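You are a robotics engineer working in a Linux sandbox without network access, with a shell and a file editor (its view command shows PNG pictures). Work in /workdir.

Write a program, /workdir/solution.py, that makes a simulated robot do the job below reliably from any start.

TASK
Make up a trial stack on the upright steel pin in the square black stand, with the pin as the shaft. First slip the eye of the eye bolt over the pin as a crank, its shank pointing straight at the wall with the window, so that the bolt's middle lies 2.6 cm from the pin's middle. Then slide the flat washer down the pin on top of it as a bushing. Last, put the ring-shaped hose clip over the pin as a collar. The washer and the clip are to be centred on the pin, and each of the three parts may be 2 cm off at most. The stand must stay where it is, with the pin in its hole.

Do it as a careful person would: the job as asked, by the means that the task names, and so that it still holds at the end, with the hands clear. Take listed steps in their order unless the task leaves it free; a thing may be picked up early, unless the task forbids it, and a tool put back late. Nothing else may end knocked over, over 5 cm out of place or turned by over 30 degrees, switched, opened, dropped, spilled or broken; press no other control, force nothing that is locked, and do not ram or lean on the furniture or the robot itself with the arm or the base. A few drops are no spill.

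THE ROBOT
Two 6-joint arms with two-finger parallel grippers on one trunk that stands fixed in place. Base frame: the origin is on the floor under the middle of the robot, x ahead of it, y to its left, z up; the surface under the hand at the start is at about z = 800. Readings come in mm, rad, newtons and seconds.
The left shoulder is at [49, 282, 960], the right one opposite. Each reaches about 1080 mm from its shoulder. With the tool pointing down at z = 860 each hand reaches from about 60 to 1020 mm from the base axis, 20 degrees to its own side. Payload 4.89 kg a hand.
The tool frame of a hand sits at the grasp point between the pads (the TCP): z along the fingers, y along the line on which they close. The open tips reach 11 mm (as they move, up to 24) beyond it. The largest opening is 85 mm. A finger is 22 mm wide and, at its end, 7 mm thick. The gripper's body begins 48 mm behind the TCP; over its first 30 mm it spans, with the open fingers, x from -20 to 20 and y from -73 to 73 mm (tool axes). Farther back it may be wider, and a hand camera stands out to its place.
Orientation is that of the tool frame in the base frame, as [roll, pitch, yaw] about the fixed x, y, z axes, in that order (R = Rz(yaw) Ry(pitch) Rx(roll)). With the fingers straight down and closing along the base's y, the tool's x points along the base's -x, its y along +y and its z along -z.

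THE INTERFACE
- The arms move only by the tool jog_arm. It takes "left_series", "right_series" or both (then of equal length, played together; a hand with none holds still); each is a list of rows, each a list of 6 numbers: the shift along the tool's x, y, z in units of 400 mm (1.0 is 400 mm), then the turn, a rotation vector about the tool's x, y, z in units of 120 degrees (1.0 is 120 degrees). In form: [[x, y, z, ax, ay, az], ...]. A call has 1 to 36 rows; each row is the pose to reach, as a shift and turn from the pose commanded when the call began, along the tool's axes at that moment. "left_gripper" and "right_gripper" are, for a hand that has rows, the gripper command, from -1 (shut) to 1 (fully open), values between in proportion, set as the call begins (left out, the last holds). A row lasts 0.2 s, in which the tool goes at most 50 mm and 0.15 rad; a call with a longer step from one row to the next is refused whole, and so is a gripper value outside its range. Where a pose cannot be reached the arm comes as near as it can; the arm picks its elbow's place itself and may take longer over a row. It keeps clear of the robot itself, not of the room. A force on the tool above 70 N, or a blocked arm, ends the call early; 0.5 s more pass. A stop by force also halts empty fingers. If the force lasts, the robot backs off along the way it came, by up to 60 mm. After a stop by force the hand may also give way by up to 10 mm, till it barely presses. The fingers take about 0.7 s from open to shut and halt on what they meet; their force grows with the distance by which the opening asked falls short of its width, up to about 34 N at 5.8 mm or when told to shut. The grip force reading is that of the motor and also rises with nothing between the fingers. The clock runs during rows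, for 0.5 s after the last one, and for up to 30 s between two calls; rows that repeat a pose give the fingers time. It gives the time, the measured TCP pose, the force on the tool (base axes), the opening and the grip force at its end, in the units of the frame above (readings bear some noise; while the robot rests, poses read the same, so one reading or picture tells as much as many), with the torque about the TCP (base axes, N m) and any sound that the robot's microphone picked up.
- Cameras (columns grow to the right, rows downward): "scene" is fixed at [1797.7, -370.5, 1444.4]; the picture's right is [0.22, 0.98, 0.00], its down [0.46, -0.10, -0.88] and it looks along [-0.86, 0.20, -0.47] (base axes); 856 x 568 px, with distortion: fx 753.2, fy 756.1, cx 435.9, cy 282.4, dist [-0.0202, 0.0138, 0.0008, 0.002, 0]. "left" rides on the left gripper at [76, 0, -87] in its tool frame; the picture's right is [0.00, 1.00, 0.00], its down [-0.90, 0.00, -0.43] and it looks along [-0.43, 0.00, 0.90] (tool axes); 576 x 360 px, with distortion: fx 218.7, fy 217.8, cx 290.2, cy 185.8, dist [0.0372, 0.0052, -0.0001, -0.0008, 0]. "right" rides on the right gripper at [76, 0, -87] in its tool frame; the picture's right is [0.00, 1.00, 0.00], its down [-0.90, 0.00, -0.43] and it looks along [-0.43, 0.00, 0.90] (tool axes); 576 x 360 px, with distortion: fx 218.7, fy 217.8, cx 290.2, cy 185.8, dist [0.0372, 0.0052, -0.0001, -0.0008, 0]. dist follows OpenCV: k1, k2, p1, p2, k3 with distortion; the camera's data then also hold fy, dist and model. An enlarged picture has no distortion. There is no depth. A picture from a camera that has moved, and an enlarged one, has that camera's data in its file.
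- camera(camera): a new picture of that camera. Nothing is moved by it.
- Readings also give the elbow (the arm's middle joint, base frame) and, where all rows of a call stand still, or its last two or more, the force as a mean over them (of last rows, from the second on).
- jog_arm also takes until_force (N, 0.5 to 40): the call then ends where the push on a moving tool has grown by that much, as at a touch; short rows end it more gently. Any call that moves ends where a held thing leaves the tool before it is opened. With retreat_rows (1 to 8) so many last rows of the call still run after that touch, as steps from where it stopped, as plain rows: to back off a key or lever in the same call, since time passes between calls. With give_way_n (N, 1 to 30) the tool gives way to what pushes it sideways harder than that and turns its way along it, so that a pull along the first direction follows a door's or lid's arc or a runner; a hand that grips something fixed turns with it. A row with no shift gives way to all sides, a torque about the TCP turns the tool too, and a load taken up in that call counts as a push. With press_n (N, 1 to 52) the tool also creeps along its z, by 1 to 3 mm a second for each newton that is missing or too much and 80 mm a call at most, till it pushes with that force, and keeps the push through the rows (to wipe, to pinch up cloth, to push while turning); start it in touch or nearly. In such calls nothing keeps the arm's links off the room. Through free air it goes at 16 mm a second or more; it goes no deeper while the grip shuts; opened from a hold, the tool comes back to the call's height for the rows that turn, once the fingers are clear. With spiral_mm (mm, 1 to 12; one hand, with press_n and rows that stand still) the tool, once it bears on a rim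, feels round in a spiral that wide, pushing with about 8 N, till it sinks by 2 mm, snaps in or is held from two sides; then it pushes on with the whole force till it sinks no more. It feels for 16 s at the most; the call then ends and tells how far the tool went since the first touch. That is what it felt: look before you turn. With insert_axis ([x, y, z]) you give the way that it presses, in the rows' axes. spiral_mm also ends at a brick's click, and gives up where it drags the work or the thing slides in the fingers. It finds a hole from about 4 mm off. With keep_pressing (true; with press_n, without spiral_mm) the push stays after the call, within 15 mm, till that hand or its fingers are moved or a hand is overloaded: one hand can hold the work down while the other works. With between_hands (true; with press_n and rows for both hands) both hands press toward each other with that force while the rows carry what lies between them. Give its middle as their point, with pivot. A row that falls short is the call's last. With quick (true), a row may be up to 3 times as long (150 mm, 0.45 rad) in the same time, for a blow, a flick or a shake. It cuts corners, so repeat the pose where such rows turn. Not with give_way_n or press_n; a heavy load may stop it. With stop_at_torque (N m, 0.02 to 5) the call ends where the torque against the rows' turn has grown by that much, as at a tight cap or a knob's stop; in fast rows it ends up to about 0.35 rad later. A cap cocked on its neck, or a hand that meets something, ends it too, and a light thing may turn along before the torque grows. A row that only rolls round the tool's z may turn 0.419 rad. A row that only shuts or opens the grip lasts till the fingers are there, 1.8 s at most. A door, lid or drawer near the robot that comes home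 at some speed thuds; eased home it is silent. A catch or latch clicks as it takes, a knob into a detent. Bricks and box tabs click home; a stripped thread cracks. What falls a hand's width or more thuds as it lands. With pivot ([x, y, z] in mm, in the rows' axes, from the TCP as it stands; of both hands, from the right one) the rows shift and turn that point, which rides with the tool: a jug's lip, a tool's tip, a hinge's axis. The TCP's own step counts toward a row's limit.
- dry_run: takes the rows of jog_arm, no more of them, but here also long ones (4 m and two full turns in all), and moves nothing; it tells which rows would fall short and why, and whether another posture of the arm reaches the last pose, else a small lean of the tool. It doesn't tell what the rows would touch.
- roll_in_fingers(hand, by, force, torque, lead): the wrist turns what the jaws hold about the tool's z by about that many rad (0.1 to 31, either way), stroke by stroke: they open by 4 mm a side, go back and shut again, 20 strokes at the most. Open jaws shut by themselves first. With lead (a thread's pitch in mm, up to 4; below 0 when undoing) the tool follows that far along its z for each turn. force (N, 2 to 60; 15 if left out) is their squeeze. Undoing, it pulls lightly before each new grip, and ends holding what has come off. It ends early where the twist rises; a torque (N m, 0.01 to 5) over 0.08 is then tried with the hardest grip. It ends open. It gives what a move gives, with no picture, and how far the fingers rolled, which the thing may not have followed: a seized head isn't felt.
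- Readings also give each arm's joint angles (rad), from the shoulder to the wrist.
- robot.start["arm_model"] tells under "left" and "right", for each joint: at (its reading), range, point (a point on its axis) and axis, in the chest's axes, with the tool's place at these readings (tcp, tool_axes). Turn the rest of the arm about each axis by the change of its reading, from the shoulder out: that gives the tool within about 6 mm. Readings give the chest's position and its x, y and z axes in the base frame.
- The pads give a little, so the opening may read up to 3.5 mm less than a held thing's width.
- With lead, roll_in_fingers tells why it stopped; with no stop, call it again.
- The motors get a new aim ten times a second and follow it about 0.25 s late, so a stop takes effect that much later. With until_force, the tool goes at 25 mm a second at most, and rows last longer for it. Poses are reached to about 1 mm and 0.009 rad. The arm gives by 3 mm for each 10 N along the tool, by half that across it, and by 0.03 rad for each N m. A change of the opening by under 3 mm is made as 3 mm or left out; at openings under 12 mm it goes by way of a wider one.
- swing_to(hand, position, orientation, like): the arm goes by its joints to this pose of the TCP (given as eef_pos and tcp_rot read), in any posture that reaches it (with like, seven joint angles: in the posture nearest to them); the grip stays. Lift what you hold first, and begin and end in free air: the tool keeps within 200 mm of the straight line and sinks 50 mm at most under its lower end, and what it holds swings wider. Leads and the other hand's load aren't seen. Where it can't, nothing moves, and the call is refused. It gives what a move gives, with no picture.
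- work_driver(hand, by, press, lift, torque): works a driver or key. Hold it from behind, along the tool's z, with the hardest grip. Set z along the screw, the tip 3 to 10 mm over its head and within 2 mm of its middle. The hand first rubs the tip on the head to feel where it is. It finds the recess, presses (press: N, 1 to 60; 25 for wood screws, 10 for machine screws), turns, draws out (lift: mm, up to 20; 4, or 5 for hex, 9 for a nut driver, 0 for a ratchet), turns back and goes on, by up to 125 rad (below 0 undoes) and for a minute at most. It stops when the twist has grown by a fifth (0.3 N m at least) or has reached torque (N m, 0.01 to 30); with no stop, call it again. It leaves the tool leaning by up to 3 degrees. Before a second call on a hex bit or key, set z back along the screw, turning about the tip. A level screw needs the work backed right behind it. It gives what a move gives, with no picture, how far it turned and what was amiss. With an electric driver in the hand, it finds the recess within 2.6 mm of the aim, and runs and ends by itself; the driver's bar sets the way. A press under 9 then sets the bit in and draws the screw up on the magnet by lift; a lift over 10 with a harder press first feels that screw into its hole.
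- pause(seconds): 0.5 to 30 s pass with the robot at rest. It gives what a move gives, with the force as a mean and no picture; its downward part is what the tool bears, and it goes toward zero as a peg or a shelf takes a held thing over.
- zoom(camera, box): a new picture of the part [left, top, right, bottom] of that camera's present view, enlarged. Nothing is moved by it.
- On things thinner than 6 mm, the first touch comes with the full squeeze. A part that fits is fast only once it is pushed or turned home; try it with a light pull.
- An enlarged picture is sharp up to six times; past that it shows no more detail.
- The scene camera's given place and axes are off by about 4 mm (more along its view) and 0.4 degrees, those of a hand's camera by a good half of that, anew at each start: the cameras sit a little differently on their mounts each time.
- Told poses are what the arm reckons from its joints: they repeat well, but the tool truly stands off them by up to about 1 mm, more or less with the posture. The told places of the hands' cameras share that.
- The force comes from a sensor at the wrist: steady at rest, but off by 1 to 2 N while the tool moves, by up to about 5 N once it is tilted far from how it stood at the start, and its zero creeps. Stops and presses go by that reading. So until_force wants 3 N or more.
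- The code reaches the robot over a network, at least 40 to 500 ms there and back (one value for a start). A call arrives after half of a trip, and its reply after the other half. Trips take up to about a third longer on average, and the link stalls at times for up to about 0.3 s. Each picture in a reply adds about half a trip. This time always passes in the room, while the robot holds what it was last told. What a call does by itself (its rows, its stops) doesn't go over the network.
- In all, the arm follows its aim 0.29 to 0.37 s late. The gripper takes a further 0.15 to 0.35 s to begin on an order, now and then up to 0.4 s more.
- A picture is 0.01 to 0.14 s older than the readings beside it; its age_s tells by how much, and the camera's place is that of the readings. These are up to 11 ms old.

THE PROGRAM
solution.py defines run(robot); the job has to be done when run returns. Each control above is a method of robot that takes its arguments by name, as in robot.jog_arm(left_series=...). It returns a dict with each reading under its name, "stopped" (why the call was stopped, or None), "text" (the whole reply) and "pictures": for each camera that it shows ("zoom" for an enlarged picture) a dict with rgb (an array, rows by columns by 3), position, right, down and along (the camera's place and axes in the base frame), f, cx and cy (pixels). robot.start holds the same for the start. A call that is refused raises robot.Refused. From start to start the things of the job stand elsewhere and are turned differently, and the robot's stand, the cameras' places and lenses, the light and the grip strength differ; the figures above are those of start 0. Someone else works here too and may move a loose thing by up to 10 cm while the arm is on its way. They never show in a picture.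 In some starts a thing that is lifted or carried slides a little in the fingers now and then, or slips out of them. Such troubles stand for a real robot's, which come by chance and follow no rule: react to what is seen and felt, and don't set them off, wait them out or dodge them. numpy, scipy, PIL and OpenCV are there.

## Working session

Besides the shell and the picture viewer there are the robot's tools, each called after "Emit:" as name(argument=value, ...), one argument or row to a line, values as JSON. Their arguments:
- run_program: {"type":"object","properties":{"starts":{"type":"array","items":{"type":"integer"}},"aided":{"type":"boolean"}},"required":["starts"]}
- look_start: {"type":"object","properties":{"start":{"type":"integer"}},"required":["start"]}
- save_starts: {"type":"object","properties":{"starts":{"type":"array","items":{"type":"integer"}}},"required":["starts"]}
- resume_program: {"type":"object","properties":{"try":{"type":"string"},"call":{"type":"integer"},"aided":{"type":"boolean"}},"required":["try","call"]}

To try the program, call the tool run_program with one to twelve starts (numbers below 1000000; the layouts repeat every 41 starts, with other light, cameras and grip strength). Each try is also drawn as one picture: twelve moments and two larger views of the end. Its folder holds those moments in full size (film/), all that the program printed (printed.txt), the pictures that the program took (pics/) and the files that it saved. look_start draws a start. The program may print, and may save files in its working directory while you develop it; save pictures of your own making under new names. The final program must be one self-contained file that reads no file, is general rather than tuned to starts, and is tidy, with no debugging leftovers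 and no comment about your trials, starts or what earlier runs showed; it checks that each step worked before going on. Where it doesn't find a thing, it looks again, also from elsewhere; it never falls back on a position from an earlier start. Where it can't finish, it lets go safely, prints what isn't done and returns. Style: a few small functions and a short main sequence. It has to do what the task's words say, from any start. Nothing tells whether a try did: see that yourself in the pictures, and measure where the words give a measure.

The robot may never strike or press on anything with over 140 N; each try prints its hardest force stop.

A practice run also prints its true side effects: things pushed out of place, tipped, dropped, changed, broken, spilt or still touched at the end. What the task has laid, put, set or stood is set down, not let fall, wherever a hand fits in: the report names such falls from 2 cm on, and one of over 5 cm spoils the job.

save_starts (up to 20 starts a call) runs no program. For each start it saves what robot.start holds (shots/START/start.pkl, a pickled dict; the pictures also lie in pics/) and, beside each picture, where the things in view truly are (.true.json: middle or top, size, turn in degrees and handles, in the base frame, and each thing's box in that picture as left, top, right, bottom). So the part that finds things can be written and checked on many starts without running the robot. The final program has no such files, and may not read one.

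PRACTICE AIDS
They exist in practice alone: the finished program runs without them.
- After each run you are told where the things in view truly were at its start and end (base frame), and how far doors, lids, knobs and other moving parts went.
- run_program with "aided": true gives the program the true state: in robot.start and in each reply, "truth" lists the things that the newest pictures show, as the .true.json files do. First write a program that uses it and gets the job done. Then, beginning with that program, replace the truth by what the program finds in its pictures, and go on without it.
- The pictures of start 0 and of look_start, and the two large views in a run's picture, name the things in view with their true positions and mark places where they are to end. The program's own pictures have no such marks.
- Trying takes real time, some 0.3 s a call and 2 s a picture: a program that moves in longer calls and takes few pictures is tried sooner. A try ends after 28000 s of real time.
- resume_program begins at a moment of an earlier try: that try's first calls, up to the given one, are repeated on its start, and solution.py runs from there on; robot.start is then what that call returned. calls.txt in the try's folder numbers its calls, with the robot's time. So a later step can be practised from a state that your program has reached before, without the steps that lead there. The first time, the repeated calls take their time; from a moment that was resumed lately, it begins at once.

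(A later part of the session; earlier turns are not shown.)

Emit:
run_program(
  starts=[3,10,11,13,15,16,18,19],
  aided=true,
)

```text
start 3: the program ran to its end; ended at 378 s after 260 calls; force stops 0; side effects: pin stand was pushed out of place; pin stand was to be left alone; picture: runs/014_start3/film.png
truly, at the start (base frame, mm): eye bolt middle [798.0, -224.0, 804.0], turned -90.0 degrees; white bench top [845.0, -200.0, 800.0], turned -90.0 degrees; washer middle [615.0, -60.0, 801.0], turned 63.0 degrees; hose clip middle [894.0, 182.0, 806.0], turned -53.0 degrees; dowel pin middle [763.0, 26.0, 829.0], turned -135.0 degrees; pin stand middle [763.0, -11.0, 809.0], turned -135.0 degrees
truly, at the end (base frame, mm): eye bolt middle [864.0, -81.0, 822.0], turned -114.0 degrees; white bench top [845.0, -200.0, 800.0], turned -90.0 degrees; washer middle [875.0, -57.0, 827.0], turned 35.0 degrees; hose clip middle [886.0, -95.0, 824.0], turned -22.0 degrees
truly, parts that move: pendant reverse key slides from 0 (shut) to 2 (open) mm: -0 at the start, -0 to -0 on the way, -0 at the end
>> drop eye bolt -1.00 [761.9  25.9] T[762, -52, 822] y-91 t0
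>> drop washer 1.00 [763.7  25.1] T[765, 25, 827] y65 t0
>> drop hose clip 0.16 [770.   31.8] T[791, -6, 824] y1 t0
Not done: hose clip (the hose clip could not be put on the pin).

start 10: the program ran to its end; ended at 400 s after 265 calls; force stops 0; side effects: pin stand was pushed out of place; pin stand was to be left alone; picture: runs/014_start10/film.png
truly, at the start (base frame, mm): eye bolt middle [928.0, -146.0, 804.0], turned -90.0 degrees; white bench top [895.0, -200.0, 800.0], turned -90.0 degrees; washer middle [634.0, -34.0, 801.0], turned -88.0 degrees; hose clip middle [850.0, 106.0, 806.0], turned -23.0 degrees; dowel pin middle [813.0, 26.0, 829.0], turned -135.0 degrees; pin stand middle [813.0, -11.0, 809.0], turned -135.0 degrees; usb stick middle [1045.0, -305.0, 804.0], turned -87.0 degrees
truly, at the end (base frame, mm): eye bolt middle [758.0, -69.0, 822.0], turned -135.0 degrees; white bench top [895.0, -200.0, 800.0], turned -90.0 degrees; washer middle [777.0, -50.0, 827.0], turned -169.0 degrees; hose clip middle [767.0, -106.0, 824.0], turned -47.0 degrees
truly, parts that move: bench scale tare button slides from 0 (shut) to 2 (open) mm: -0 at the start, -0 to -0 on the way, -0 at the end
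>> drop eye bolt 0.40 [812.5  26.3] T[823, -34, 822] y-92 t0
>> drop washer 1.00 [812.7  26.4] T[752, 87, 801] y-123 t180
>> drop hose clip 0.00 [812.6  25.4] T[846, -12, 824] y2 t0
Not done: hose clip (the hose clip could not be put on the pin).

start 11: the program ran to its end; ended at 788 s after 435 calls; force stops 0; side effects: pin stand was pushed out of place; pin stand was to be left alone; picture: runs/014_start11/film.png
truly, at the start (base frame, mm): eye bolt middle [864.0, -181.0, 804.0], turned -90.0 degrees; white bench top [845.0, -200.0, 800.0], turned -90.0 degrees; washer middle [636.0, 9.0, 801.0], turned 70.0 degrees; hose clip middle [977.0, 110.0, 806.0], turned -58.0 degrees; dowel pin middle [763.0, 26.0, 829.0], turned -135.0 degrees
truly, at the end (base frame, mm): eye bolt middle [708.0, -129.0, 822.0], turned -92.0 degrees; white bench top [845.0, -200.0, 800.0], turned -90.0 degrees; washer middle [708.0, -102.0, 827.0], turned -67.0 degrees; hose clip middle [740.0, -139.0, 824.0], turned 17.0 degrees; pin stand middle [708.0, -139.0, 809.0], turned -136.0 degrees; dowel pin middle [709.0, -102.0, 829.0], turned -120.0 degrees
truly, parts that move: copier check key slides from 0 (shut) to 2 (open) mm: -0 at the start, -0 to -0 on the way, -0 at the end
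>> drop eye bolt 0.30 [761.4  27.2] T[768, -37, 822] y-90 t0
>> drop washer 0.83 [761.7  27.4] T[744, 5, 819] y-150 t180
>> drop hose clip 0.00 [765.5 -13.2] T[798, -50, 824] y18 t0
Not done: hose clip (the hose clip could not be put on the pin).

start 13: the program ran to its end; ended at 361 s after 249 calls; force stops 0; side effects: pin stand was pushed out of place; pin stand was to be left alone; picture: runs/014_start13/film.png
truly, at the start (base frame, mm): eye bolt middle [996.0, -252.0, 804.0], turned -90.0 degrees; white bench top [895.0, -250.0, 800.0], turned -90.0 degrees; washer middle [678.0, -186.0, 801.0], turned 37.0 degrees; hose clip middle [968.0, 5.0, 806.0], turned 23.0 degrees; pin stand middle [813.0, -61.0, 809.0], turned -135.0 degrees; dowel pin middle [813.0, -24.0, 829.0], turned -135.0 degrees
truly, at the end (base frame, mm): eye bolt middle [676.0, 3.0, 822.0], turned -94.0 degrees; white bench top [895.0, -250.0, 800.0], turned -90.0 degrees; washer middle [659.0, -3.0, 819.0], turned 132.0 degrees; hose clip middle [968.0, 5.0, 806.0], turned 23.0 degrees
truly, parts that move: pendant power key slides from 0 (shut) to 2 (open) mm: -0 at the start, -0 to -0 on the way, -0 at the end
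>> drop eye bolt 0.00 [815.1 -25.3] T[816, -104, 822] y-95 t0
>> drop washer 0.00 [814.8 -24.9] T[798, -50, 819] y107 t0
Not done: washer, hose clip (the washer could not be put on the pin).

start 15: the program ran to its end; ended at 374 s after 241 calls; force stops 0; side effects: pin stand was pushed out of place; pin stand was to be left alone; picture: runs/014_start15/film.png
truly, at the start (base frame, mm): eye bolt middle [902.0, -291.0, 804.0], turned -90.0 degrees; white bench top [895.0, -250.0, 800.0], turned -90.0 degrees; washer middle [720.0, -167.0, 801.0], turned -163.0 degrees; hose clip middle [947.0, 15.0, 806.0], turned -92.0 degrees; dowel pin middle [813.0, -24.0, 829.0], turned -135.0 degrees
truly, at the end (base frame, mm): eye bolt middle [720.0, -29.0, 822.0], turned -109.0 degrees; white bench top [895.0, -250.0, 800.0], turned -90.0 degrees; washer middle [689.0, -36.0, 819.0], turned 177.0 degrees; hose clip middle [739.0, -51.0, 824.0], turned 172.0 degrees
>> drop eye bolt 0.92 [813.5 -23.2] T[811, -48, 839] y-92 t44
>> drop washer -1.00 [813.2 -22.8] T[783, -63, 819] y-168 t0
>> drop hose clip -1.00 [813.1 -24.9] T[847, -61, 824] y179 t0
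Not done: hose clip (the hose clip could not be put on the pin).

start 16: the program ran to its end; ended at 465 s after 296 calls; force stops 0; side effects: pin stand was pushed out of place; pin stand was to be left alone; picture: runs/014_start16/film.png
truly, at the start (base frame, mm): eye bolt middle [974.0, -202.0, 804.0], turned -90.0 degrees; white bench top [945.0, -200.0, 800.0], turned -90.0 degrees; washer middle [764.0, -199.0, 801.0], turned 179.0 degrees; hose clip middle [981.0, 159.0, 806.0], turned -42.0 degrees
truly, at the end (base frame, mm): eye bolt middle [743.0, 46.0, 822.0], turned -107.0 degrees; white bench top [945.0, -200.0, 800.0], turned -90.0 degrees; washer middle [751.0, 71.0, 827.0], turned -106.0 degrees; hose clip middle [770.0, 32.0, 824.0], turned -3.0 degrees
truly, parts that move: bench scale tare button slides from 0 (shut) to 2 (open) mm: -0 at the start, -0 to -0 on the way, -0 at the end
>> drop eye bolt 0.13 [861.1  26.2] T[866, -45, 822] y-94 t0
>> drop washer -1.00 [861.4  25.9] T[829, -13, 819] y-163 t0
>> drop hose clip 0.00 [862.4  25.4] T[894, -10, 824] y12 t0
Not done: hose clip (the hose clip could not be put on the pin).

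start 18: the program ran to its end; ended at 397 s after 248 calls; force stops 0; side effects: pin stand was pushed out of place; pin stand was to be left alone; picture: runs/014_start18/film.png
truly, at the start (base frame, mm): eye bolt middle [843.0, -155.0, 804.0], turned -90.0 degrees; white bench top [895.0, -200.0, 800.0], turned -90.0 degrees; washer middle [706.0, 2.0, 801.0], turned 5.0 degrees; hose clip middle [986.0, 43.0, 806.0], turned -169.0 degrees; pin stand middle [813.0, -11.0, 809.0], turned -135.0 degrees; dowel pin middle [813.0, 26.0, 829.0], turned -135.0 degrees
truly, at the end (base frame, mm): eye bolt middle [776.0, -43.0, 822.0], turned -125.0 degrees; white bench top [895.0, -200.0, 800.0], turned -90.0 degrees; washer middle [791.0, -22.0, 827.0], turned -141.0 degrees; hose clip middle [788.0, -77.0, 824.0], turned 141.0 degrees
truly, parts that move: bench scale tare button slides from 0 (shut) to 2 (open) mm: -0 at the start, -0 to -0 on the way, -0 at the end
>> drop eye bolt 0.00 [812.4  26.3] T[814, -52, 822] y-91 t0
>> drop washer 0.00 [812.6  26.3] T[788, 4, 819] y12 t0
>> drop hose clip 0.00 [812.8  26.2] T[845, -16, 824] y179 t0
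Not done: hose clip (the hose clip is not to be seen).

start 19: the program ran to its end; ended at 489 s after 266 calls; force stops 0; side effects: washer was let fall 3 cm into its place; picture: runs/014_start19/film.png
truly, at the start (base frame, mm): eye bolt middle [1044.0, -96.0, 804.0], turned -90.0 degrees; white bench top [895.0, -200.0, 800.0], turned -90.0 degrees; washer middle [696.0, -57.0, 801.0], turned -98.0 degrees; hose clip middle [954.0, 157.0, 806.0], turned -66.0 degrees; pin stand middle [813.0, -11.0, 809.0], turned -135.0 degrees; dowel pin middle [813.0, 26.0, 829.0], turned -135.0 degrees
truly, at the end (base frame, mm): eye bolt middle [802.0, -48.0, 822.0], turned -91.0 degrees; white bench top [895.0, -200.0, 800.0], turned -90.0 degrees; washer middle [782.0, -43.0, 819.0], turned -105.0 degrees; hose clip middle [954.0, 157.0, 806.0], turned -66.0 degrees
truly, parts that move: bench scale tare button slides from 0 (shut) to 2 (open) mm: -0 at the start, -0 to -0 on the way, -0 at the end
>> drop eye bolt 0.25 [814.7  24.6] T[816, -39, 822] y-96 t0
>> drop washer 0.58 [814.5  24.9] T[798, 8, 823] y-101 t20
Not done: washer, hose clip (the washer could not be put on the pin).
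```

```bash
cd /workdir && cat main.py
```

```text
"""Stack an eye bolt, a washer and a hose clip on the upright pin of a stand.

Lengths are in mm and angles in rad, in the base frame unless said otherwise.
"""
from collections import namedtuple
from itertools import islice

import cv2
import numpy as np
from scipy.spatial import cKDTree
from scipy.spatial.transform import Rotation

deg = np.radians
UP = np.array([0.0, 0.0, 1.0])


# ---------------------------------------------------------------- geometry

def towards(angle):
    return np.array([np.cos(angle), np.sin(angle), 0.0])


def bearing(vector):
    return np.arctan2(vector[1], vector[0])


def wrapped(angle):
    return (angle + np.pi) % (2 * np.pi) - np.pi


def at_height(point, z):
    return np.array([point[0], point[1], z])


def apart(a, b):
    """Distance as seen from above."""
    return np.linalg.norm((a - b)[..., :2], axis=-1)


def turned(points, angle):
    return points @ np.array([towards(angle), towards(angle + np.pi / 2), UP])


def patch(x0, x1, y0, y1, z=0.0, step=1.0):
    """Points that fill a level rectangle."""
    return np.mgrid[x0:x1 + step / 2:step, y0:y1 + step / 2:step, z:z + 0.5].reshape(3, -1).T


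def disc(centre, radius, step):
    grid = patch(-radius, radius, -radius, radius, step=step)
    return centre + grid[apart(grid, 0) <= radius]


def circle(radius, z, tube=0.0, facing=0, count=36):
    """Outline rows: point, tangent, the side it is seen from (0: any), offset to a tube's silhouette."""
    out = np.array([towards(a) for a in np.linspace(0, 2 * np.pi, count, endpoint=False)])
    return np.column_stack([radius * out + z * UP, np.cross(UP, out), facing * out, np.full(count, tube)])


def tilted(outline, rotation):
    return np.column_stack([(outline[:, :9].reshape(-1, 3) @ rotation.T).reshape(-1, 9), outline[:, 9]])


# ---------------------------------------------------------------- the room and the parts

WINDOW = deg(-90)                # the wall with the window is on the robot's right
THREADING = WINDOW + np.pi       # the hand's heading at the pin
BENCH = 800.0
STAND_TOP = BENCH + 18
PIN_TOP = BENCH + 54
STAND_HALF = 45.0
STAND_HOLES = patch(-26, 26, -26, 26, step=52)
PIN_OUTLINE = np.vstack([circle(4.4, -0.6, 0.6), circle(4.7, -0.2), circle(4.4, 0), circle(4.15, 0),
                         [[0, 0, z, *UP, 0, 0, 0, side] for z in range(-12, 0, 2) for side in (5, -5)]])
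SEARCH_SPOTS = [np.array([x, y + shift, BENCH])
                for x, shift in ((660, 0), (840, 60), (1020, 0)) for y in (-390, -150, 90, 330)]

# ring: outline of the ring; lug: points on what sticks out of it; radius: of the ring;
# width: between the pads; offset: from the pads to the ring's middle; seat: height it is set down at;
# headings: of a hand that can grip it, in degrees from the lug.
Part = namedtuple("Part", "name ring lug radius width squeeze offset seat headings")
BOLT = Part("eye bolt", np.vstack([circle(12, 4, tube, count=28) for tube in (4, 3, 1, -1, -3, -4)]),
            patch(20, 66, -4, 4, 4),
            radius=16, width=8, squeeze=8, offset=30, seat=STAND_TOP, headings=[180])
WASHER = Part("washer", np.vstack([circle(12, 2.5), circle(12, 0, facing=1, count=18),
                                   circle(6.5, 2.5), circle(6.5, 0, facing=-1, count=18)]), np.empty((0, 3)),
              radius=12, width=24, squeeze=4, offset=0, seat=STAND_TOP + 8, headings=range(0, 360, 15))
CLIP = Part("hose clip", np.vstack([circle(21, 12), circle(20.2, 12), circle(20.6, 0)]),
            patch(24, 29, -9, 15, 7),
            radius=21, width=42, squeeze=6, offset=0, seat=STAND_TOP + 8, headings=[0, 180])
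PARTS = (BOLT, WASHER, CLIP)

Pose = namedtuple("Pose", "centre angle")     # of a part: under its ring's middle, and its lug's bearing
Fit = namedtuple("Fit", "place score")
FAINT_FIT, GOOD_FIT = 0.06, 0.3


class Failed(Exception):
    """A step could not be done."""


# ---------------------------------------------------------------- seeing

def projection(picture):
    lens = np.array([[picture["f"], 0, picture["cx"]], [0, picture["f"], picture["cy"]], [0, 0, 1]])
    return lens @ [picture["right"], picture["down"], picture["along"]]


class View:
    """An enlarged picture whose edge directions are compared with outlines of known shape."""

    def __init__(self, picture, point, camera_shift):
        self.eye, self.matrix = picture["position"] + camera_shift, projection(picture)
        self.scale = picture["f"] / np.linalg.norm(point - self.eye)
        self.grey = cv2.GaussianBlur(np.float32(picture["rgb"]).mean(axis=2), (0, 0), max(0.7, 0.15 * self.scale))
        edges = self.squared_slope(self.grey)
        self.edges = edges / (abs(edges) + 36 + 4 * np.median(abs(edges)))
        crisp = self.squared_slope(self.grey - cv2.GaussianBlur(self.grey, (0, 0), 0.8 * self.scale))
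        self.crisp = crisp / (abs(crisp) + 36 + 4 * np.median(abs(crisp))) ** 0.9      # soft shadows left out
        self.busy = abs(self.edges) ** 3

    def squared_slope(self, image):
        """Squaring drops an edge's sign: bare steel may be lighter or darker than its ground."""
        return ((cv2.Scharr(image, -1, 1, 0) + 1j * cv2.Scharr(image, -1, 0, 1)) * self.scale / 32) ** 2

    def pixels(self, points):
        p = (points - self.eye) @ self.matrix.T
        return (p[..., 0] + 1j * p[..., 1]) / p[..., 2]

    def sample(self, image, points, blur):
        """The image, blurred by so many mm, where the points show; 0 outside the picture."""
        at = self.pixels(points)
        flat = np.resize(at, (at.size // 1000 + 1, 1000))
        image = cv2.GaussianBlur(np.float32(np.dstack([image.real, image.imag])), (0, 0), blur * self.scale)
        values = cv2.remap(image, np.float32(flat.real), np.float32(flat.imag), cv2.INTER_LINEAR)
        return np.resize(values[..., 0] + 1j * values[..., 1], at.shape)

    def agreement(self, field, outline, places, blur):
        """How well the edges follow the outline, for each place and each visible point of it."""
        visible = ((self.eye - places.mean(axis=0) - outline[:, :3]) * outline[:, 6:9]).sum(axis=1) >= 0
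        points, along, _, tube = np.split(outline[visible], [3, 6, 9], axis=1)
        points = places[:, None] + points
        side = np.cross(along, self.eye - points)
        points = points + tube * side / (np.linalg.norm(side, axis=2, keepdims=True) + 1e-9)
        across = 1j * (self.pixels(points + 0.1 * along) - self.pixels(points)) + 1e-9
        return (self.sample(field, points, blur) * across.conj() / across).real

    def fits(self, outline, places):
        """Distinct places for the outline near the given ones, best first, scored by how its worse half fits."""
        if len(places) > 3000:
            busy = self.sample(self.busy, places, 10).real
            places = places[busy >= min(0.01, busy.max())]
        scores = [self.agreement(self.edges, outline, some, 0.5).clip(max=0.5).mean(axis=1)
                  for some in np.array_split(places, len(places) // 3000 + 1)]
        places = places[np.argsort(-np.concatenate(scores))]
        while len(places):
            best, places = places[0], places[apart(places, places[0]) > 25]
            for radius, step, blur in ((9, 0.45, 0.35), (0.6, 0.06, 0.2)):
                near = disc(best, radius, step)
                best = near[np.argmax(self.agreement(self.crisp, outline, near, blur).mean(axis=1))]
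            agree = np.sort(self.agreement(self.edges, outline, disc(best, 0.5, 0.25), 0.2).max(axis=0))
            yield Fit(best, agree[:len(agree) // 2].mean())

    def fit(self, outline, place, radius):
        return next(self.fits(outline, disc(place, radius, 1)))

    def fit_swivelled(self, outline, centre, pivot, axis):
        """The same for a ring that may have tipped about an axis through the pivot; in doubt, by less."""
        fits = {}
        for tilt in deg(range(-18, 19, 6)):
            swivel = Rotation.from_rotvec(tilt * axis).as_matrix()
            fits[tilt] = self.fit(tilted(outline, swivel), pivot + swivel @ (centre - pivot), 5)
        return fits[max(fits, key=lambda tilt: fits[tilt].score - 0.35 * abs(tilt))]

    def recognise(self, part, fit):
        """The part's pose if the ring fits well and has the part's lug, else None."""
        if fit.score < GOOD_FIT:
            return None
        if not len(part.lug):
            return Pose(fit.place, 0.0)
        angles = deg(np.arange(360))
        busy = self.sample(self.busy, fit.place + [turned(part.lug, a) for a in angles], 0.5).real.mean(axis=1)
        return Pose(fit.place, angles[np.argmax(busy)]) if busy.max() > 0.2 else None

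    def brightness(self, points):
        return self.sample(self.grey, points, 0.3).real

    def find_stand(self, spot):
        """The pose of a dark square of the stand's size near the spot, or None."""
        corner = at_height(spot - 250, STAND_TOP)
        plan = self.brightness(corner + patch(0, 499, 0, 499)).reshape(500, 500).T
        dark = cv2.morphologyEx(np.uint8(plan < 0.55 * np.percentile(self.grey, 80)), cv2.MORPH_OPEN, np.ones((9, 9)))
        for contour in cv2.findContours(dark, cv2.RETR_LIST, cv2.CHAIN_APPROX_SIMPLE)[0]:
            (x, y), sides, angle = cv2.minAreaRect(contour)
            filled = cv2.contourArea(cv2.convexHull(contour)) > 0.82 * np.prod(sides)
            if filled and np.allclose(sides, 2 * STAND_HALF + 4, atol=12):
                return Pose(corner + [x, y, 0], deg(angle))
        return None


# ---------------------------------------------------------------- moving

class Arm:
    """One arm, steered by a point that rides with the hand (focus, in tool axes).

    The hand points down, its camera on the side given by the heading, and leans
    away from the arm's base only as far as the reach demands.
    """
    TIP = np.array([0.0, 0.0, 24.0])
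    HEEL = np.array([-11.0, 0.0, 24.0])      # the fingertips' lowest edge when the camera leans out
    STRETCH, SIDESTEP, WRIST, HAND = 810.0, 130.0, 100.0, 266.0
    UPRIGHT_REACH, FULL_REACH = 905.0, 1086.0

    def __init__(self, robot, name):
        self.robot, self.name, self.reply = robot, name, robot.start
        self.base = np.add(robot.start["chest position"], robot.start["arm_model"][name]["point"][0])
        self.inward = -np.sign(self.base[1])
        self.focus = self.TIP
        picture = robot.start["pictures"][name]
        self.camera_place = (picture["position"] - self.read("eef_pos")) @ self.axes
        self.camera_matrix, self.camera_size = projection(picture) @ self.axes, picture["rgb"].shape[1::-1]
        self.camera_shift = np.zeros(3)
        self.pin = None                      # the pin's top as this arm measures it

    def read(self, what):
        return np.array(self.reply[f"{self.name}_{what}"])

    @property
    def axes(self):
        return Rotation.from_euler("xyz", self.read("tcp_rot")).as_matrix()

    @property
    def point(self):
        return self.read("eef_pos") + self.axes @ self.focus

    def in_tool(self, points):
        return (points - self.read("eef_pos")) @ self.axes

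    def outward(self, point):
        return towards(self.heading_for(point))

    def lean_for(self, tip):
        """The least lean with which the fingertips get there, else the one that gets nearest."""
        lean = deg(np.arange(0, 54, 0.5))
        wrist = np.maximum(apart(tip, self.base) - 0.98 * self.HAND * np.sin(lean), self.SIDESTEP)
        out = np.sqrt(wrist ** 2 - self.SIDESTEP ** 2) - self.WRIST * np.cos(lean)
        rise = tip[2] - self.base[2] + self.HAND * np.cos(lean) - self.WRIST * np.sin(lean)
        return lean[np.argmin(np.maximum(np.hypot(out, rise), self.STRETCH))]

    def roll_for(self, point, heading):
        """The last joint's angle, counted from the gap between its two stops."""
        return (self.inward * (heading - bearing(point - self.base)) + deg(8)) % (2 * np.pi)

    def heading_for(self, point, roll=deg(18)):
        """The heading at that roll; by default with the camera on the far side."""
        return bearing(point - self.base) + self.inward * (roll - deg(8))

    def leaning(self, point, lean):
        return Rotation.from_rotvec(lean * np.cross(self.outward(point), UP)).as_matrix()

    def row(self, point, roll, lean):
        axes = self.leaning(point, lean) @ turned(np.diag([1, -1, -1]), self.heading_for(point, roll)).T
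        turn = Rotation.from_matrix(self.axes.T @ axes).as_rotvec()
        return np.r_[self.in_tool(point - axes @ self.focus) / 400, turn / deg(120)]

    def jog(self, rows, opening=None, **options):
        if opening is not None:
            options[f"{self.name}_gripper"] = opening / 42.5 - 1
        self.reply = self.robot.jog_arm(**{f"{self.name}_series": np.array(rows).tolist()}, **options)
        return not self.reply["stopped"]

    def move(self, point, heading=None, least_lean=0.0, step=35.0, **options):
        """Take the focus straight to the point; False if the move was stopped."""
        start = self.point
        lean = np.arcsin(self.axes[:, 2] @ self.outward(start))
        facing = bearing(self.leaning(start, -lean) @ self.axes[:, 0])
        heading = facing if heading is None else heading
        end_lean = max(least_lean, self.lean_for(point - self.focus[0] * towards(heading)))
        first = np.r_[start, self.roll_for(start, facing), lean]
        change = np.r_[point, self.roll_for(point, heading), end_lean] - first
        turn = np.linalg.norm(change[3:]) + apart(point, start) / 500
        count = int(max(np.linalg.norm(change[:3]) / step, turn / 0.125)) + 1
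        way = np.linspace(first, first + change, count + 1)[1:]
        return all(self.jog([self.row(pose[:3], *pose[3:]) for pose in leg], **options)
                   for leg in np.array_split(way, max(count // 36, int(turn / 2.8)) + 1))

    def rise(self, z, **options):
        if self.point[2] < z - 2:
            lean = np.arcsin(self.axes[:, 2] @ self.outward(self.point))
            self.move(at_height(self.point, z), least_lean=lean, step=12, **options)

    def feel_down(self, point, **options):
        """Go down slowly to the point or the first touch; returns the height reached."""
        self.move(point, step=3, until_force=3, **options)
        return self.point[2]

    def grip(self, opening):
        self.jog(np.zeros((5, 6)), opening)

    def holds(self, part):
        return abs(self.read("width") - part.width) < 3 and self.read("grasp_force") > 1.5

    def let_go(self):
        self.grip(self.read("width") + 12)
        self.rise(PIN_TOP + 25)

    def park(self):
        rest = self.base + [450, 0, 60]
        if np.linalg.norm(self.point - rest) > 20:
            self.focus = self.TIP
            self.rise(PIN_TOP + 40)
            self.move(rest, self.heading_for(rest, deg(100)))

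    def look(self, point, radius):
        """A view of everything within the radius of the point."""
        seen = (self.in_tool(point + circle(radius, 0)[:, :3]) - self.camera_place) @ self.camera_matrix.T
< truncated lines 318-343 >
...it.score > GOOD_FIT:
            self.pin = fit.place
        return fit.score > GOOD_FIT

    def calibrate(self, guess):
        """Look at the pin's top from three sides and solve for its place and the camera's shift on its mount."""
        self.focus, self.camera_shift = self.TIP, np.zeros(3)
        terms, seen = [], []
        self.move(guess + 70 * UP, self.heading_for(guess, deg(70)), opening=60)
        for roll, back in ((70, 70), (70, 0), (220, 10)):
            heading = self.heading_for(guess, deg(roll))
            self.move(guess + 25 * UP - back * towards(heading), heading)
            view = self.look(guess, 22)
            top, score = view.fit(PIN_OUTLINE, guess, 15)
            if score < GOOD_FIT:
                return False
            ray = top - view.eye
            terms.append(np.c_[np.eye(2), -np.c_[np.eye(2), -ray[:2] / ray[2]] @ self.axes])
            seen.extend(top[:2])
        solution = np.linalg.lstsq(np.vstack(terms), seen, rcond=None)[0]
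        if abs(np.vstack(terms) @ solution - seen).max() > 1 or np.linalg.norm(solution[2:]) > 14:
            return False
        self.pin, self.camera_shift = at_height(solution, PIN_TOP), solution[2:]
        return True


# ---------------------------------------------------------------- the bench

class Bench:
    """Both arms and what has been seen so far."""

    def __init__(self, robot):
        self.arms = [Arm(robot, "right"), Arm(robot, "left")]      # the one in use comes first
        self.stand = self.pin = None
        self.waiting, self.last_seen = list(PARTS), {}

    def use(self, arm):
        if arm is not self.arms[0]:
            self.arms.reverse()
        self.arms[1].park()
        return arm

    def calibrated(self, arm):
        self.use(arm)
        if arm.pin is None and not (arm.calibrate(self.pin) or arm.calibrate(self.pin)):
            raise Failed(f"the {arm.name} hand does not see the pin")
        return arm

    def scan(self, near, radius):
        """Views from above, first of one place and then of all the bench around it."""
        for spot in [at_height(near, BENCH)] + sorted(SEARCH_SPOTS, key=lambda spot: apart(spot, near)):
            arm = self.use(min(self.arms, key=lambda arm: max(apart(spot, arm.base), 1020)))
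            yield spot, arm.look_down_on(spot, radius)

    def on_stand(self, points, margin=0):
        return abs(turned(points - self.stand.centre, -self.stand.angle)[:, :2]).max(axis=1) < STAND_HALF + margin

    def ground(self, points):
        """The points let down on the bench or the stand."""
        return np.c_[points[:, :2], np.where(self.on_stand(points), STAND_TOP, BENCH)]

    def find_pin(self):
        for spot, view in self.scan(np.mean(SEARCH_SPOTS, axis=0), 190):
            stand, arm = view.find_stand(spot), self.arms[0]
            stand = stand and (view := arm.look_down_on(stand.centre, 110)).find_stand(stand.centre)
            if not stand:
                continue
            shaft = patch(-3, 3, -3, 3) + np.linspace(0, (STAND_TOP - PIN_TOP) * UP, 8)[:, None]
            tops = at_height(stand.centre, PIN_TOP) + turned(STAND_HOLES, stand.angle)
            for top in sorted(tops, key=lambda top: -view.brightness(top + shaft).mean()):
                if arm.calibrate(top):
                    self.pin, self.stand = arm.pin, Pose(stand.centre + arm.pin - top, stand.angle)
                    self.arms[1].pin = None
                    return
        raise Failed("the stand with the pin is not to be seen")

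    def find(self, part):
        """The pose of a part that is yet to be stacked, and points on everything else near it."""
        for spot, view in self.scan(self.last_seen.get(part.name, self.pin), 135):
            arm, places = self.arms[0], self.ground(disc(spot, 220, 1.5))
            off_pin = places[apart(places, self.pin) > 24]
            for other in self.waiting[1:]:
                if (fit := next(view.fits(other.ring, off_pin))).score > GOOD_FIT:
                    self.last_seen[other.name] = fit.place
            for fit in islice(view.fits(part.ring, places if part is BOLT else off_pin), 5):
                if pose := fit.score > FAINT_FIT and arm.inspect(part, fit.place):
                    if apart(pose.centre, spot) > 60:
                        view = arm.look_down_on(pose.centre, 135)
                        pose = arm.inspect(part, pose.centre) or pose
                    self.last_seen[part.name] = pose.centre
                    return pose, self.clutter(view, part, pose)
        raise Failed(f"the {part.name} is not to be seen")

    def clutter(self, view, part, pose):
        places = disc(at_height(pose.centre, BENCH), 280, 1.5)
        places = places[view.sample(view.busy, places, 1).real > 0.3]
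        own = cKDTree(footprint(part, pose)[:, :2]).query(places[:, :2])[0] < 4 + part.radius / 2
        seen = places[~(own | self.arms[0].hides(places) | self.on_stand(places, 10))]
        if pose.centre[2] < STAND_TOP:
            known = self.stand.centre + turned(patch(*[-STAND_HALF, STAND_HALF] * 2, step=3), self.stand.angle)
        else:
            known = disc(self.pin, 6, 2) if part is BOLT else footprint(BOLT, Pose(self.pin, WINDOW))
        return cKDTree(np.vstack([seen, known])[:, :2])


def footprint(part, pose):
    return np.vstack([disc(pose.centre, part.radius, 2), pose.centre + turned(part.lug, pose.angle)])


def clearance(clutter, points):
    return clutter.query(points[:, :2])[0].min()


# ---------------------------------------------------------------- the steps

def plan_grip(bench, part, pose, clutter):
    """The arm and heading for an upright grip with room for the fingers, or None."""
    finger = patch(-11, 11, part.width / 2, part.width / 2 + 20, step=2) - [part.offset, 0, 0]
    fingers = np.vstack([finger, finger * [1, -1, 1]])
    plans = []
    for arm in bench.arms:
        for heading in pose.angle + deg(part.headings):
            room = clearance(clutter, pose.centre + turned(fingers, heading))
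            lean = arm.lean_for(pose.centre - part.offset * towards(heading))
            roll = arm.roll_for(pose.centre, heading)
            if room > 2 and lean < deg(3.2) and deg(15) < roll < deg(345):
                tilt, turn = lean + arm.lean_for(bench.pin), abs(roll - arm.roll_for(bench.pin, THREADING))
                plans.append((30 * tilt + turn / 3 + (arm.pin is None) / 2 - min(room, 12) / 2, arm, heading))
    return min(plans, key=lambda plan: plan[0])[1:] if plans else None


def slide_goal(bench, arm, part, pose, clutter, beyond):
    """A free place within upright reach to which the arm can draw the part, and how poor a choice that is."""
    def cost(goal):
        way = np.linspace(pose.centre, goal, 20)[2:]
        way = np.vstack([way, way + beyond * outward])
        too_far = max(0, apart(goal, arm.base) + part.offset - arm.UPRIGHT_REACH) + max(0, bench.pin[0] - 150 - goal[0])
        room = 20 * min(clearance(clutter, way), part.radius + 18) + 3 * min(clearance(clutter, goal[None]), 65)
        return apart(goal, pose.centre) + 4 * too_far - room
    goals, outward = disc(pose.centre, 260, 13), arm.outward(pose.centre)
    length, pull = apart(goals, pose.centre), (pose.centre - goals) @ outward
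    goal = min(goals[(length > 25) & ((beyond < 0) | (pull > 0.85 * length))], key=cost)
    return goal, cost(goal)


def plan_slide(bench, part, pose, clutter):
    """The arm, the goal, and how far beyond the ring's middle the fingers pull: astride behind it, else inside it."""
    plans = []
    for arm in bench.arms:
        outward, spare = arm.outward(pose.centre), arm.FULL_REACH - apart(pose.centre, arm.base)
        x, y, _ = turned(footprint(part, pose) - pose.centre, -bearing(outward)).T
        behind = x[abs(y) > 0.75 * part.radius].max() + part.ring[:, 2].max() + 1
        beyond = behind if part is not BOLT and behind < spare else min(-1.5, spare)
        hook = pose.centre + beyond * outward
        wrist_hits_pin = arm.lean_for(hook + 8 * UP) > deg(41) and apart(hook - 290 * outward, bench.pin) < 65
        if beyond > -part.radius and not wrist_hits_pin:
            goal, cost = slide_goal(bench, arm, part, pose, clutter, beyond)
            plans.append((cost + 200 * (beyond < 0) + 200 * (spare < 0), arm, goal, beyond))
    if not plans:
        raise Failed(f"the {part.name} is out of reach")
    return min(plans, key=lambda plan: plan[0])[1:]


def slide_clear(bench, part, pose, clutter):
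    """Draw the part over the bench with the fingertips to where it can be gripped."""
    arm, goal, beyond = plan_slide(bench, part, pose, clutter)
    bench.calibrated(arm).focus = Arm.HEEL
    outward, lean = arm.outward(pose.centre), deg(30)
    above = pose.centre + min(beyond, 0) * outward + 28 * UP
    arm.move(above - 30 * outward + 65 * UP, arm.heading_for(above), lean, opening=2 * part.radius + 25)
    arm.move(above, least_lean=lean)
    close = arm.look(pose.centre, part.radius + 20).fit(part.ring, pose.centre, 8)
    if close.score < GOOD_FIT:
        return
    hook, end = close.place + beyond * outward, goal + beyond * arm.outward(goal)
    arm.grip(1.75 * part.radius if beyond > 0 else 0)
    arm.move(hook + 20 * UP, arm.heading_for(hook), lean)
    z = arm.feel_down(hook - 4 * UP, least_lean=lean) - 0.5
    if z < hook[2] + 14:
        arm.move(at_height(hook, z), least_lean=lean)
        arm.move(at_height(end, z), arm.heading_for(end), lean, step=8)
        if beyond > 0:
            arm.grip(part.width + 6)
        bench.last_seen[part.name] = goal


def pick_up(arm, part, pose, heading):
    """Look once more from close by, then grip the part; False if it is not in the hand."""
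    arm.focus = Arm.TIP + [part.offset, 0, 0]
    arm.move(at_height(pose.centre, PIN_TOP + 25), heading, opening=part.width + 30)
    arm.move(pose.centre + 28 * UP, heading)
    close = arm.inspect(part, pose.centre)
    if not close or abs(wrapped(close.angle - pose.angle)) > deg(20):
        return False
    heading += wrapped(close.angle - pose.angle)
    arm.move(close.centre + 18 * UP, heading, step=3, opening=part.width + 14)
    if arm.feel_down(close.centre - 8 * UP, heading=heading) > close.centre[2] + 2:
        return False
    arm.grip(part.width - part.squeeze)
    if not arm.holds(part):
        arm.grip(part.width + 14)
        return False
    return True


def way_to_stand(bench, arm, part):
    """Points and headings that take the gripped part low round the pin, to a free patch of the stand."""
    start, middle = arm.point, bearing(bench.stand.centre - arm.pin)
    side = wrapped(bearing(start - arm.pin) - middle)
    end = 0 if part is BOLT else np.copysign(deg(40), side)
    sides = np.linspace(side, end, int(abs(side - end) / deg(90)) + 1, endpoint=False)
    z = STAND_TOP + 16
    if apart(start, arm.pin) < 45 + 1.5 * part.offset:
        z, sides = PIN_TOP + 10, []
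    points = [arm.pin + 85 * towards(middle + side) for side in sides] + [arm.pin + 50 * towards(middle + end)]
    return [(at_height(start, z), bearing(arm.axes[:, 0]))] + [(at_height(p, z), THREADING) for p in points]


def carry(arm, part, way):
    return all(arm.move(point, heading, step=25) and arm.holds(part) for point, heading in way)


def aim(arm, part, gripped):
    """Measure the pin's top and the held ring side by side; the ring becomes the focus. False if it sits badly."""
    if not arm.sees_pin():
        return False
    pads = arm.read("eef_pos") + arm.axes @ Arm.TIP
    ring, centre = tilted(part.ring, arm.axes @ gripped.T), pads + part.offset * arm.axes[:, 0]
    fit = arm.look(centre, part.radius + 12).fit_swivelled(ring, centre, pads, arm.axes[:, 1])
    if fit.score > GOOD_FIT:
        arm.focus = arm.in_tool(fit.place)
    return fit.score > GOOD_FIT or part is CLIP      # the clip is wide enough to go on unmeasured


def thread(arm, part, gripped):
    """Bring the held part over the pin and down to its seat; True once it is there."""
    beside = at_height(arm.point, PIN_TOP + (5 if part is WASHER else 11))
    for nudge in (0, 0, 0.8, -0.8):
        if not aim(arm, part, gripped):
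            break
        over = arm.pin + nudge * towards(THREADING)
        way = [(point, THREADING) for point in (beside, at_height(over, beside[2]), over + 3 * UP)]
        if not carry(arm, part, way):
            break
        if arm.feel_down(at_height(over, part.seat - 2), heading=THREADING) < part.seat + 10:
            return True
        if not carry(arm, part, way[1::-1]):
            break
    return False


def is_seated(arm, part):
    """Look down the pin: does the part lie around it, and the bolt's shank point at the window?"""
    arm.focus = Arm.TIP
    arm.move(arm.pin + 25 * UP - 70 * towards(THREADING), THREADING, opening=85)
    if not arm.sees_pin():
        return False
    seat = at_height(arm.pin, part.seat)
    view = arm.look(seat, part.radius + 18 + part.offset)
    pose = view.recognise(part, view.fit_swivelled(part.ring, seat, seat, arm.axes[:, 1]))
    if pose and part is WASHER:      # it covers the gap in the bolt's eye, which is darker than the stand
        return (view.brightness(pose.centre + circle(7.7, 2)[:, :3]) < np.percentile(view.grey, 20)).mean() < 0.25
    return bool(pose) and (part is CLIP or abs(wrapped(pose.angle - WINDOW)) < deg(12))


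def put_on_pin(bench, arm, part):
    """Thread the gripped part, or else lay it back; True if it is then seen on the pin."""
    origin, gripped, way = arm.point, arm.axes, way_to_stand(bench, arm, part)
    balked = not (carry(arm, part, way) and thread(arm, part, gripped)) and arm.holds(part)
    if balked and carry(arm, part, way[::-1]):
        arm.feel_down(origin - 5 * UP)
    bench.last_seen[part.name] = arm.point
    arm.let_go()
    if balked:
        bench.find_pin()
    return not balked and is_seated(arm, part)


def stack(bench, part):
    misses = 0
    for _ in range(12):
        pose, clutter = bench.find(part)
        plan = misses < 2 and plan_grip(bench, part, pose, clutter)
        if not plan:
            slide_clear(bench, part, pose, clutter)
            misses = 0
        elif not pick_up(bench.calibrated(plan[0]), part, pose, plan[1]):
            misses += 1
        elif put_on_pin(bench, plan[0], part):
            return
    raise Failed(f"the {part.name} could not be put on the pin")


def run(robot):
    bench = Bench(robot)
    try:
        bench.find_pin()
        while bench.waiting:
            stack(bench, bench.waiting[0])
            bench.waiting.pop(0)
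        print("The stack is made up.")
    except (Failed, robot.Refused) as trouble:
        print(f"Not done: {', '.join(part.name for part in bench.waiting)} ({trouble}).")
        if bench.arms[0].holds(bench.waiting[0]):
            bench.arms[0].feel_down(at_height(bench.arms[0].point, BENCH))
            bench.arms[0].let_go()
    bench.arms[0].park()
```

```bash
cd /workdir && cat dev.py inj.py ed.py st.sh show.py; ls runs | tail -20
```

```text
# ======== dev logging
import pickle, sys, time
np.set_printoptions(precision=1,suppress=True,linewidth=200)
_print=print
def print(*a):
    _print(*a,file=open('log.txt','a'))
    if str(a[0]).startswith(('The st','Not d','>>')): _print(*a)
_S=dict(T={},D=[],n=0,t=0)
def _t(n):
    t=_S['T'].get(n)
    return '' if not t else 'T%s y%d t%d'%([int(x) for x in t['centre']],t['yaw'],t['tilt'])
class _R:
    def __init__(s,r): s._r=r;s.start=r.start;s.Refused=r.Refused;_S['T'].update({t['name']:t for t in r.start.get('truth',[])})
    def __getattr__(s,k):
        def f(**kw):
            r=getattr(s._r,k)(**kw);_S['n']+=1
            _S['T'].update({t['name']:t for t in r.get('truth',[])});_S['t']=r.get('clock',_S['t'])
            if k=='zoom': _S['pic']=r['pictures']['zoom']
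            if r['stopped'] and 'as much as was asked' not in r['stopped']: print('   !STOP',_S['n'],r['stopped'][:90])
            if 'short' in r['text']: print('   !SHORT',_S['n'],[l[:160] for l in r['text'].split('\n') if 'short' in l])
            return r
        return f
_look=Arm.look
def look(self,point,radius):
    v=_look(self,point,radius);v.n=_S['n']
    _S['D'].append(dict(n=v.n,who=sys._getframe(1).f_code.co_name,part=_S.get('part'),pic=_S['pic'],P=point,rad=radius,shift=self.axes@self.camera_shift,axes=self.axes,tcp=self.read('eef_pos'),T=dict(_S['T'])))
    return v
Arm.look=look
_fit=View.fit
def fit(self,*a):
    f=_fit(self,*a)
    if sys._getframe(1).f_code.co_name!='fit_swivelled': _S.setdefault('fits',[]).append('%.2f'%f.score)
    _S['sw']=_S.get('sw',[])[-6:]+[f.score]
    return f
View.fit=fit
_fs=View.fit_swivelled
def fs(self,*a):
    f=_fs(self,*a);_S.setdefault('fits',[]).append('%.2f@%d'%(f.score,np.argmax(_S['sw'])*6-18));return f
View.fit_swivelled=fs
def _wrap(owner,name,show):
    f=getattr(owner,name) if owner else globals()[name]
    def g(*a,**k):
        for x in a:
            if isinstance(x,Part): _S['part']=x.name
        r=f(*a,**k);print('%3d %s'%(_S['n'],name),show(r,*a),' '.join(_S.pop('fits',[])[-6:]),_t(_S.get('part')));return r
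    setattr(owner,name,g) if owner else globals().__setitem__(name,g)
def _a(a): return '%s w%s g%s'%(a.point,a.read('width'),a.read('grasp_force'))
_wrap(Arm,'calibrate',lambda r,a,g:'%s %s %s'%(a.name,r,a.pin))
_wrap(Bench,'find',lambda r,b,p:'%s %s %d'%(p.name,r[0].centre,np.degrees(r[0].angle)))
_wrap(None,'plan_slide',lambda r,*_:'%s %s %d'%(r[0].name,r[1][:2],r[2]))
_wrap(None,'slide_clear',lambda r,b,*_:b.arms[0].name+_a(b.arms[0]))
_wrap(None,'pick_up',lambda r,a,*_:'%s %s %s'%(r,a.name,_a(a)))
_wrap(None,'aim',lambda r,a,*_:'%s pin%s focus%s w%s'%(r,a.pin,a.focus,a.read('width')))
_wrap(None,'thread',lambda r,a,*_:'%s %s'%(r,_a(a)))
_wrap(None,'is_seated',lambda r,a,*_:r)
_run=run
def run(robot):
    r=_R(robot)
    try: _run(r)
    finally:
        c=robot.start['pictures']['scene'];P=[d['P'] for d in _S['D'] if d['who']=='calibrate']
        if P:
            p=projection(c)@(P[-1]-25*UP-c['position']);h=45*c['f']/p[2];u,v=p[:2]/p[2]
            r.zoom(camera='scene',box=[int(u-h),int(v-h),int(u+h),int(v+h)]);cv2.imwrite('end.png',_S['pic']['rgb'][...,::-1])
        pickle.dump(_S['D'],open('data.pkl','wb'));print('cpu %.0f'%time.process_time())

# ======== dev: forced loss of the part near the pin, to test the recovery
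_carry=carry;_done=set();_rng=np.random.default_rng()
def carry(arm,part,way):
    if sys._getframe(1).f_code.co_name=='thread' and part.name not in _done:
        _done.add(part.name)
        u=_rng.choice([-1,0,1,_rng.uniform(.2,.95),_rng.uniform(.2,.95),_rng.uniform(.93,1)]) if part is WASHER else _rng.choice([-1,0,_rng.uniform(.1,1),_rng.uniform(.1,1)])
        if u>=0: _carry(arm,part,[way[0],(way[0][0]*(1-u)+way[1][0]*u,way[0][1])])
        arm.grip(part.width+9);arm.grip(part.width-part.squeeze);arm.look(arm.pin,80)
        print('>> drop',part.name,'%.2f'%u,arm.pin[:2],_t(part.name))
        return False
    return _carry(arm,part,way)
class Ed:
    def __init__(s,f='main.py'): s.f=f;s.s=open(f).read()
    def sub(s,a,b):
        assert s.s.count(a)==1,(s.s.count(a),a);s.s=s.s.replace(a,b)
    def rep(s,a,b,new):
        i=s.s.index(a);j=s.s.index(b,i) if b else len(s.s);s.s=s.s[:i]+new+s.s[j:]
    def save(s):
        open(s.f,'w').write(s.s);t=open('main.py').read()+open('dev.py').read();open('solution.py','w').write(t);exec(t,{})
#!/bin/bash
# compact view of a run's logs: st.sh NNN [grep pattern]
for d in runs/$1_*; do echo "== $d"; grep -E "${2:-.}" $d/log.txt | sed -E 's/ +/ /g; s/\[ /[/g; s/ 800\. ?\]/]/; s/ 854\. ?\]/]/' | cut -c1-170; done
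# show.py out cols width run:n,n,n run:n ...
import sys,pickle,glob
from PIL import Image, ImageDraw
out,cols,w=sys.argv[1],int(sys.argv[2]),int(sys.argv[3])
ims=[]
for a in sys.argv[4:]:
    r,ns=a.split(':')
    for f in sorted(glob.glob('runs/%s/data.pkl'%r)):
        D=pickle.load(open(f,'rb'))
        for d in D:
            if any(k==str(d['n']) or k==d['who']+'/'+str(d['part']).split()[-1] for k in ns.split(',')):
                i=Image.fromarray(d['pic']['rgb']);s=w/max(i.size);i=i.resize((int(i.width*s),int(i.height*s)),Image.LANCZOS)
                ImageDraw.Draw(i).text((3,3),'%s %d'%(f.split('/')[1],d['n']),fill=(255,0,0));ims.append(i)
h=max(i.height for i in ims)
W=Image.new('RGB',(cols*w,h*((len(ims)+cols-1)//cols)))
for k,i in enumerate(ims): W.paste(i,(k%cols*w,k//cols*h))
W.save(out)
012_start6
012_start8
012_start9
013_start0
013_start12
013_start14
013_start17
013_start2
013_start4
013_start7
013_start8
013_start9
014_start10
014_start11
014_start13
014_start15
014_start16
014_start18
014_start19
014_start3
```

```bash
cd /workdir && sed -n 312,350p main.py
```

```text
            self.move(rest, self.heading_for(rest, deg(100)))

    def look(self, point, radius):
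        """A view of everything within the radius of the point."""
        seen = (self.in_tool(point + circle(radius, 0)[:, :3]) - self.camera_place) @ self.camera_matrix.T
        seen = seen[:, :2] / seen[:, 2:]
        low = np.clip(seen.min(axis=0), 0, np.subtract(self.camera_size, 30))
        high = np.clip(seen.max(axis=0), low + 30, self.camera_size)
        reply = self.robot.zoom(camera=self.name, box=[int(v) for v in (*low, *high)])
        return View(reply["pictures"]["zoom"], point, self.axes @ self.camera_shift)

    def look_down_on(self, spot, radius):
        self.focus = self.TIP
        self.rise(PIN_TOP + 30)
        self.move(spot + 200 * UP - 90 * self.outward(spot), self.heading_for(spot), deg(20), opening=85)
        return self.look(spot, radius)

    def hides(self, points):
        """Which points the wide open hand may hide from its own camera."""
        x, y, z = (self.in_tool(points) - self.camera_place).T
        return ((x < -0.62 * z) & (abs(y) > 0.36 * z)) | (x < -1.4 * z)

    def inspect(self, part, place):
        """The part's pose from a picture of just that place, or None if it is not there."""
        view = self.look(place + 5 * UP, part.radius + 22 + part.offset)
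        return view.recognise(part, view.fit(part.ring, place, 8))

    def sees_pin(self):
        """Look whether the pin is still in its place, and take that place anew."""
        fit = self.look(self.pin, 22).fit(PIN_OUTLINE, self.pin, 8)
        if fit.score > GOOD_FIT:
            self.pin = fit.place
        return fit.score > GOOD_FIT

    def calibrate(self, guess):
        """Look at the pin's top from three sides and solve for its place and the camera's shift on its mount."""
        self.focus, self.camera_shift = self.TIP, np.zeros(3)
        terms, seen = [], []
        self.move(guess + 70 * UP, self.heading_for(guess, deg(70)), opening=60)
```

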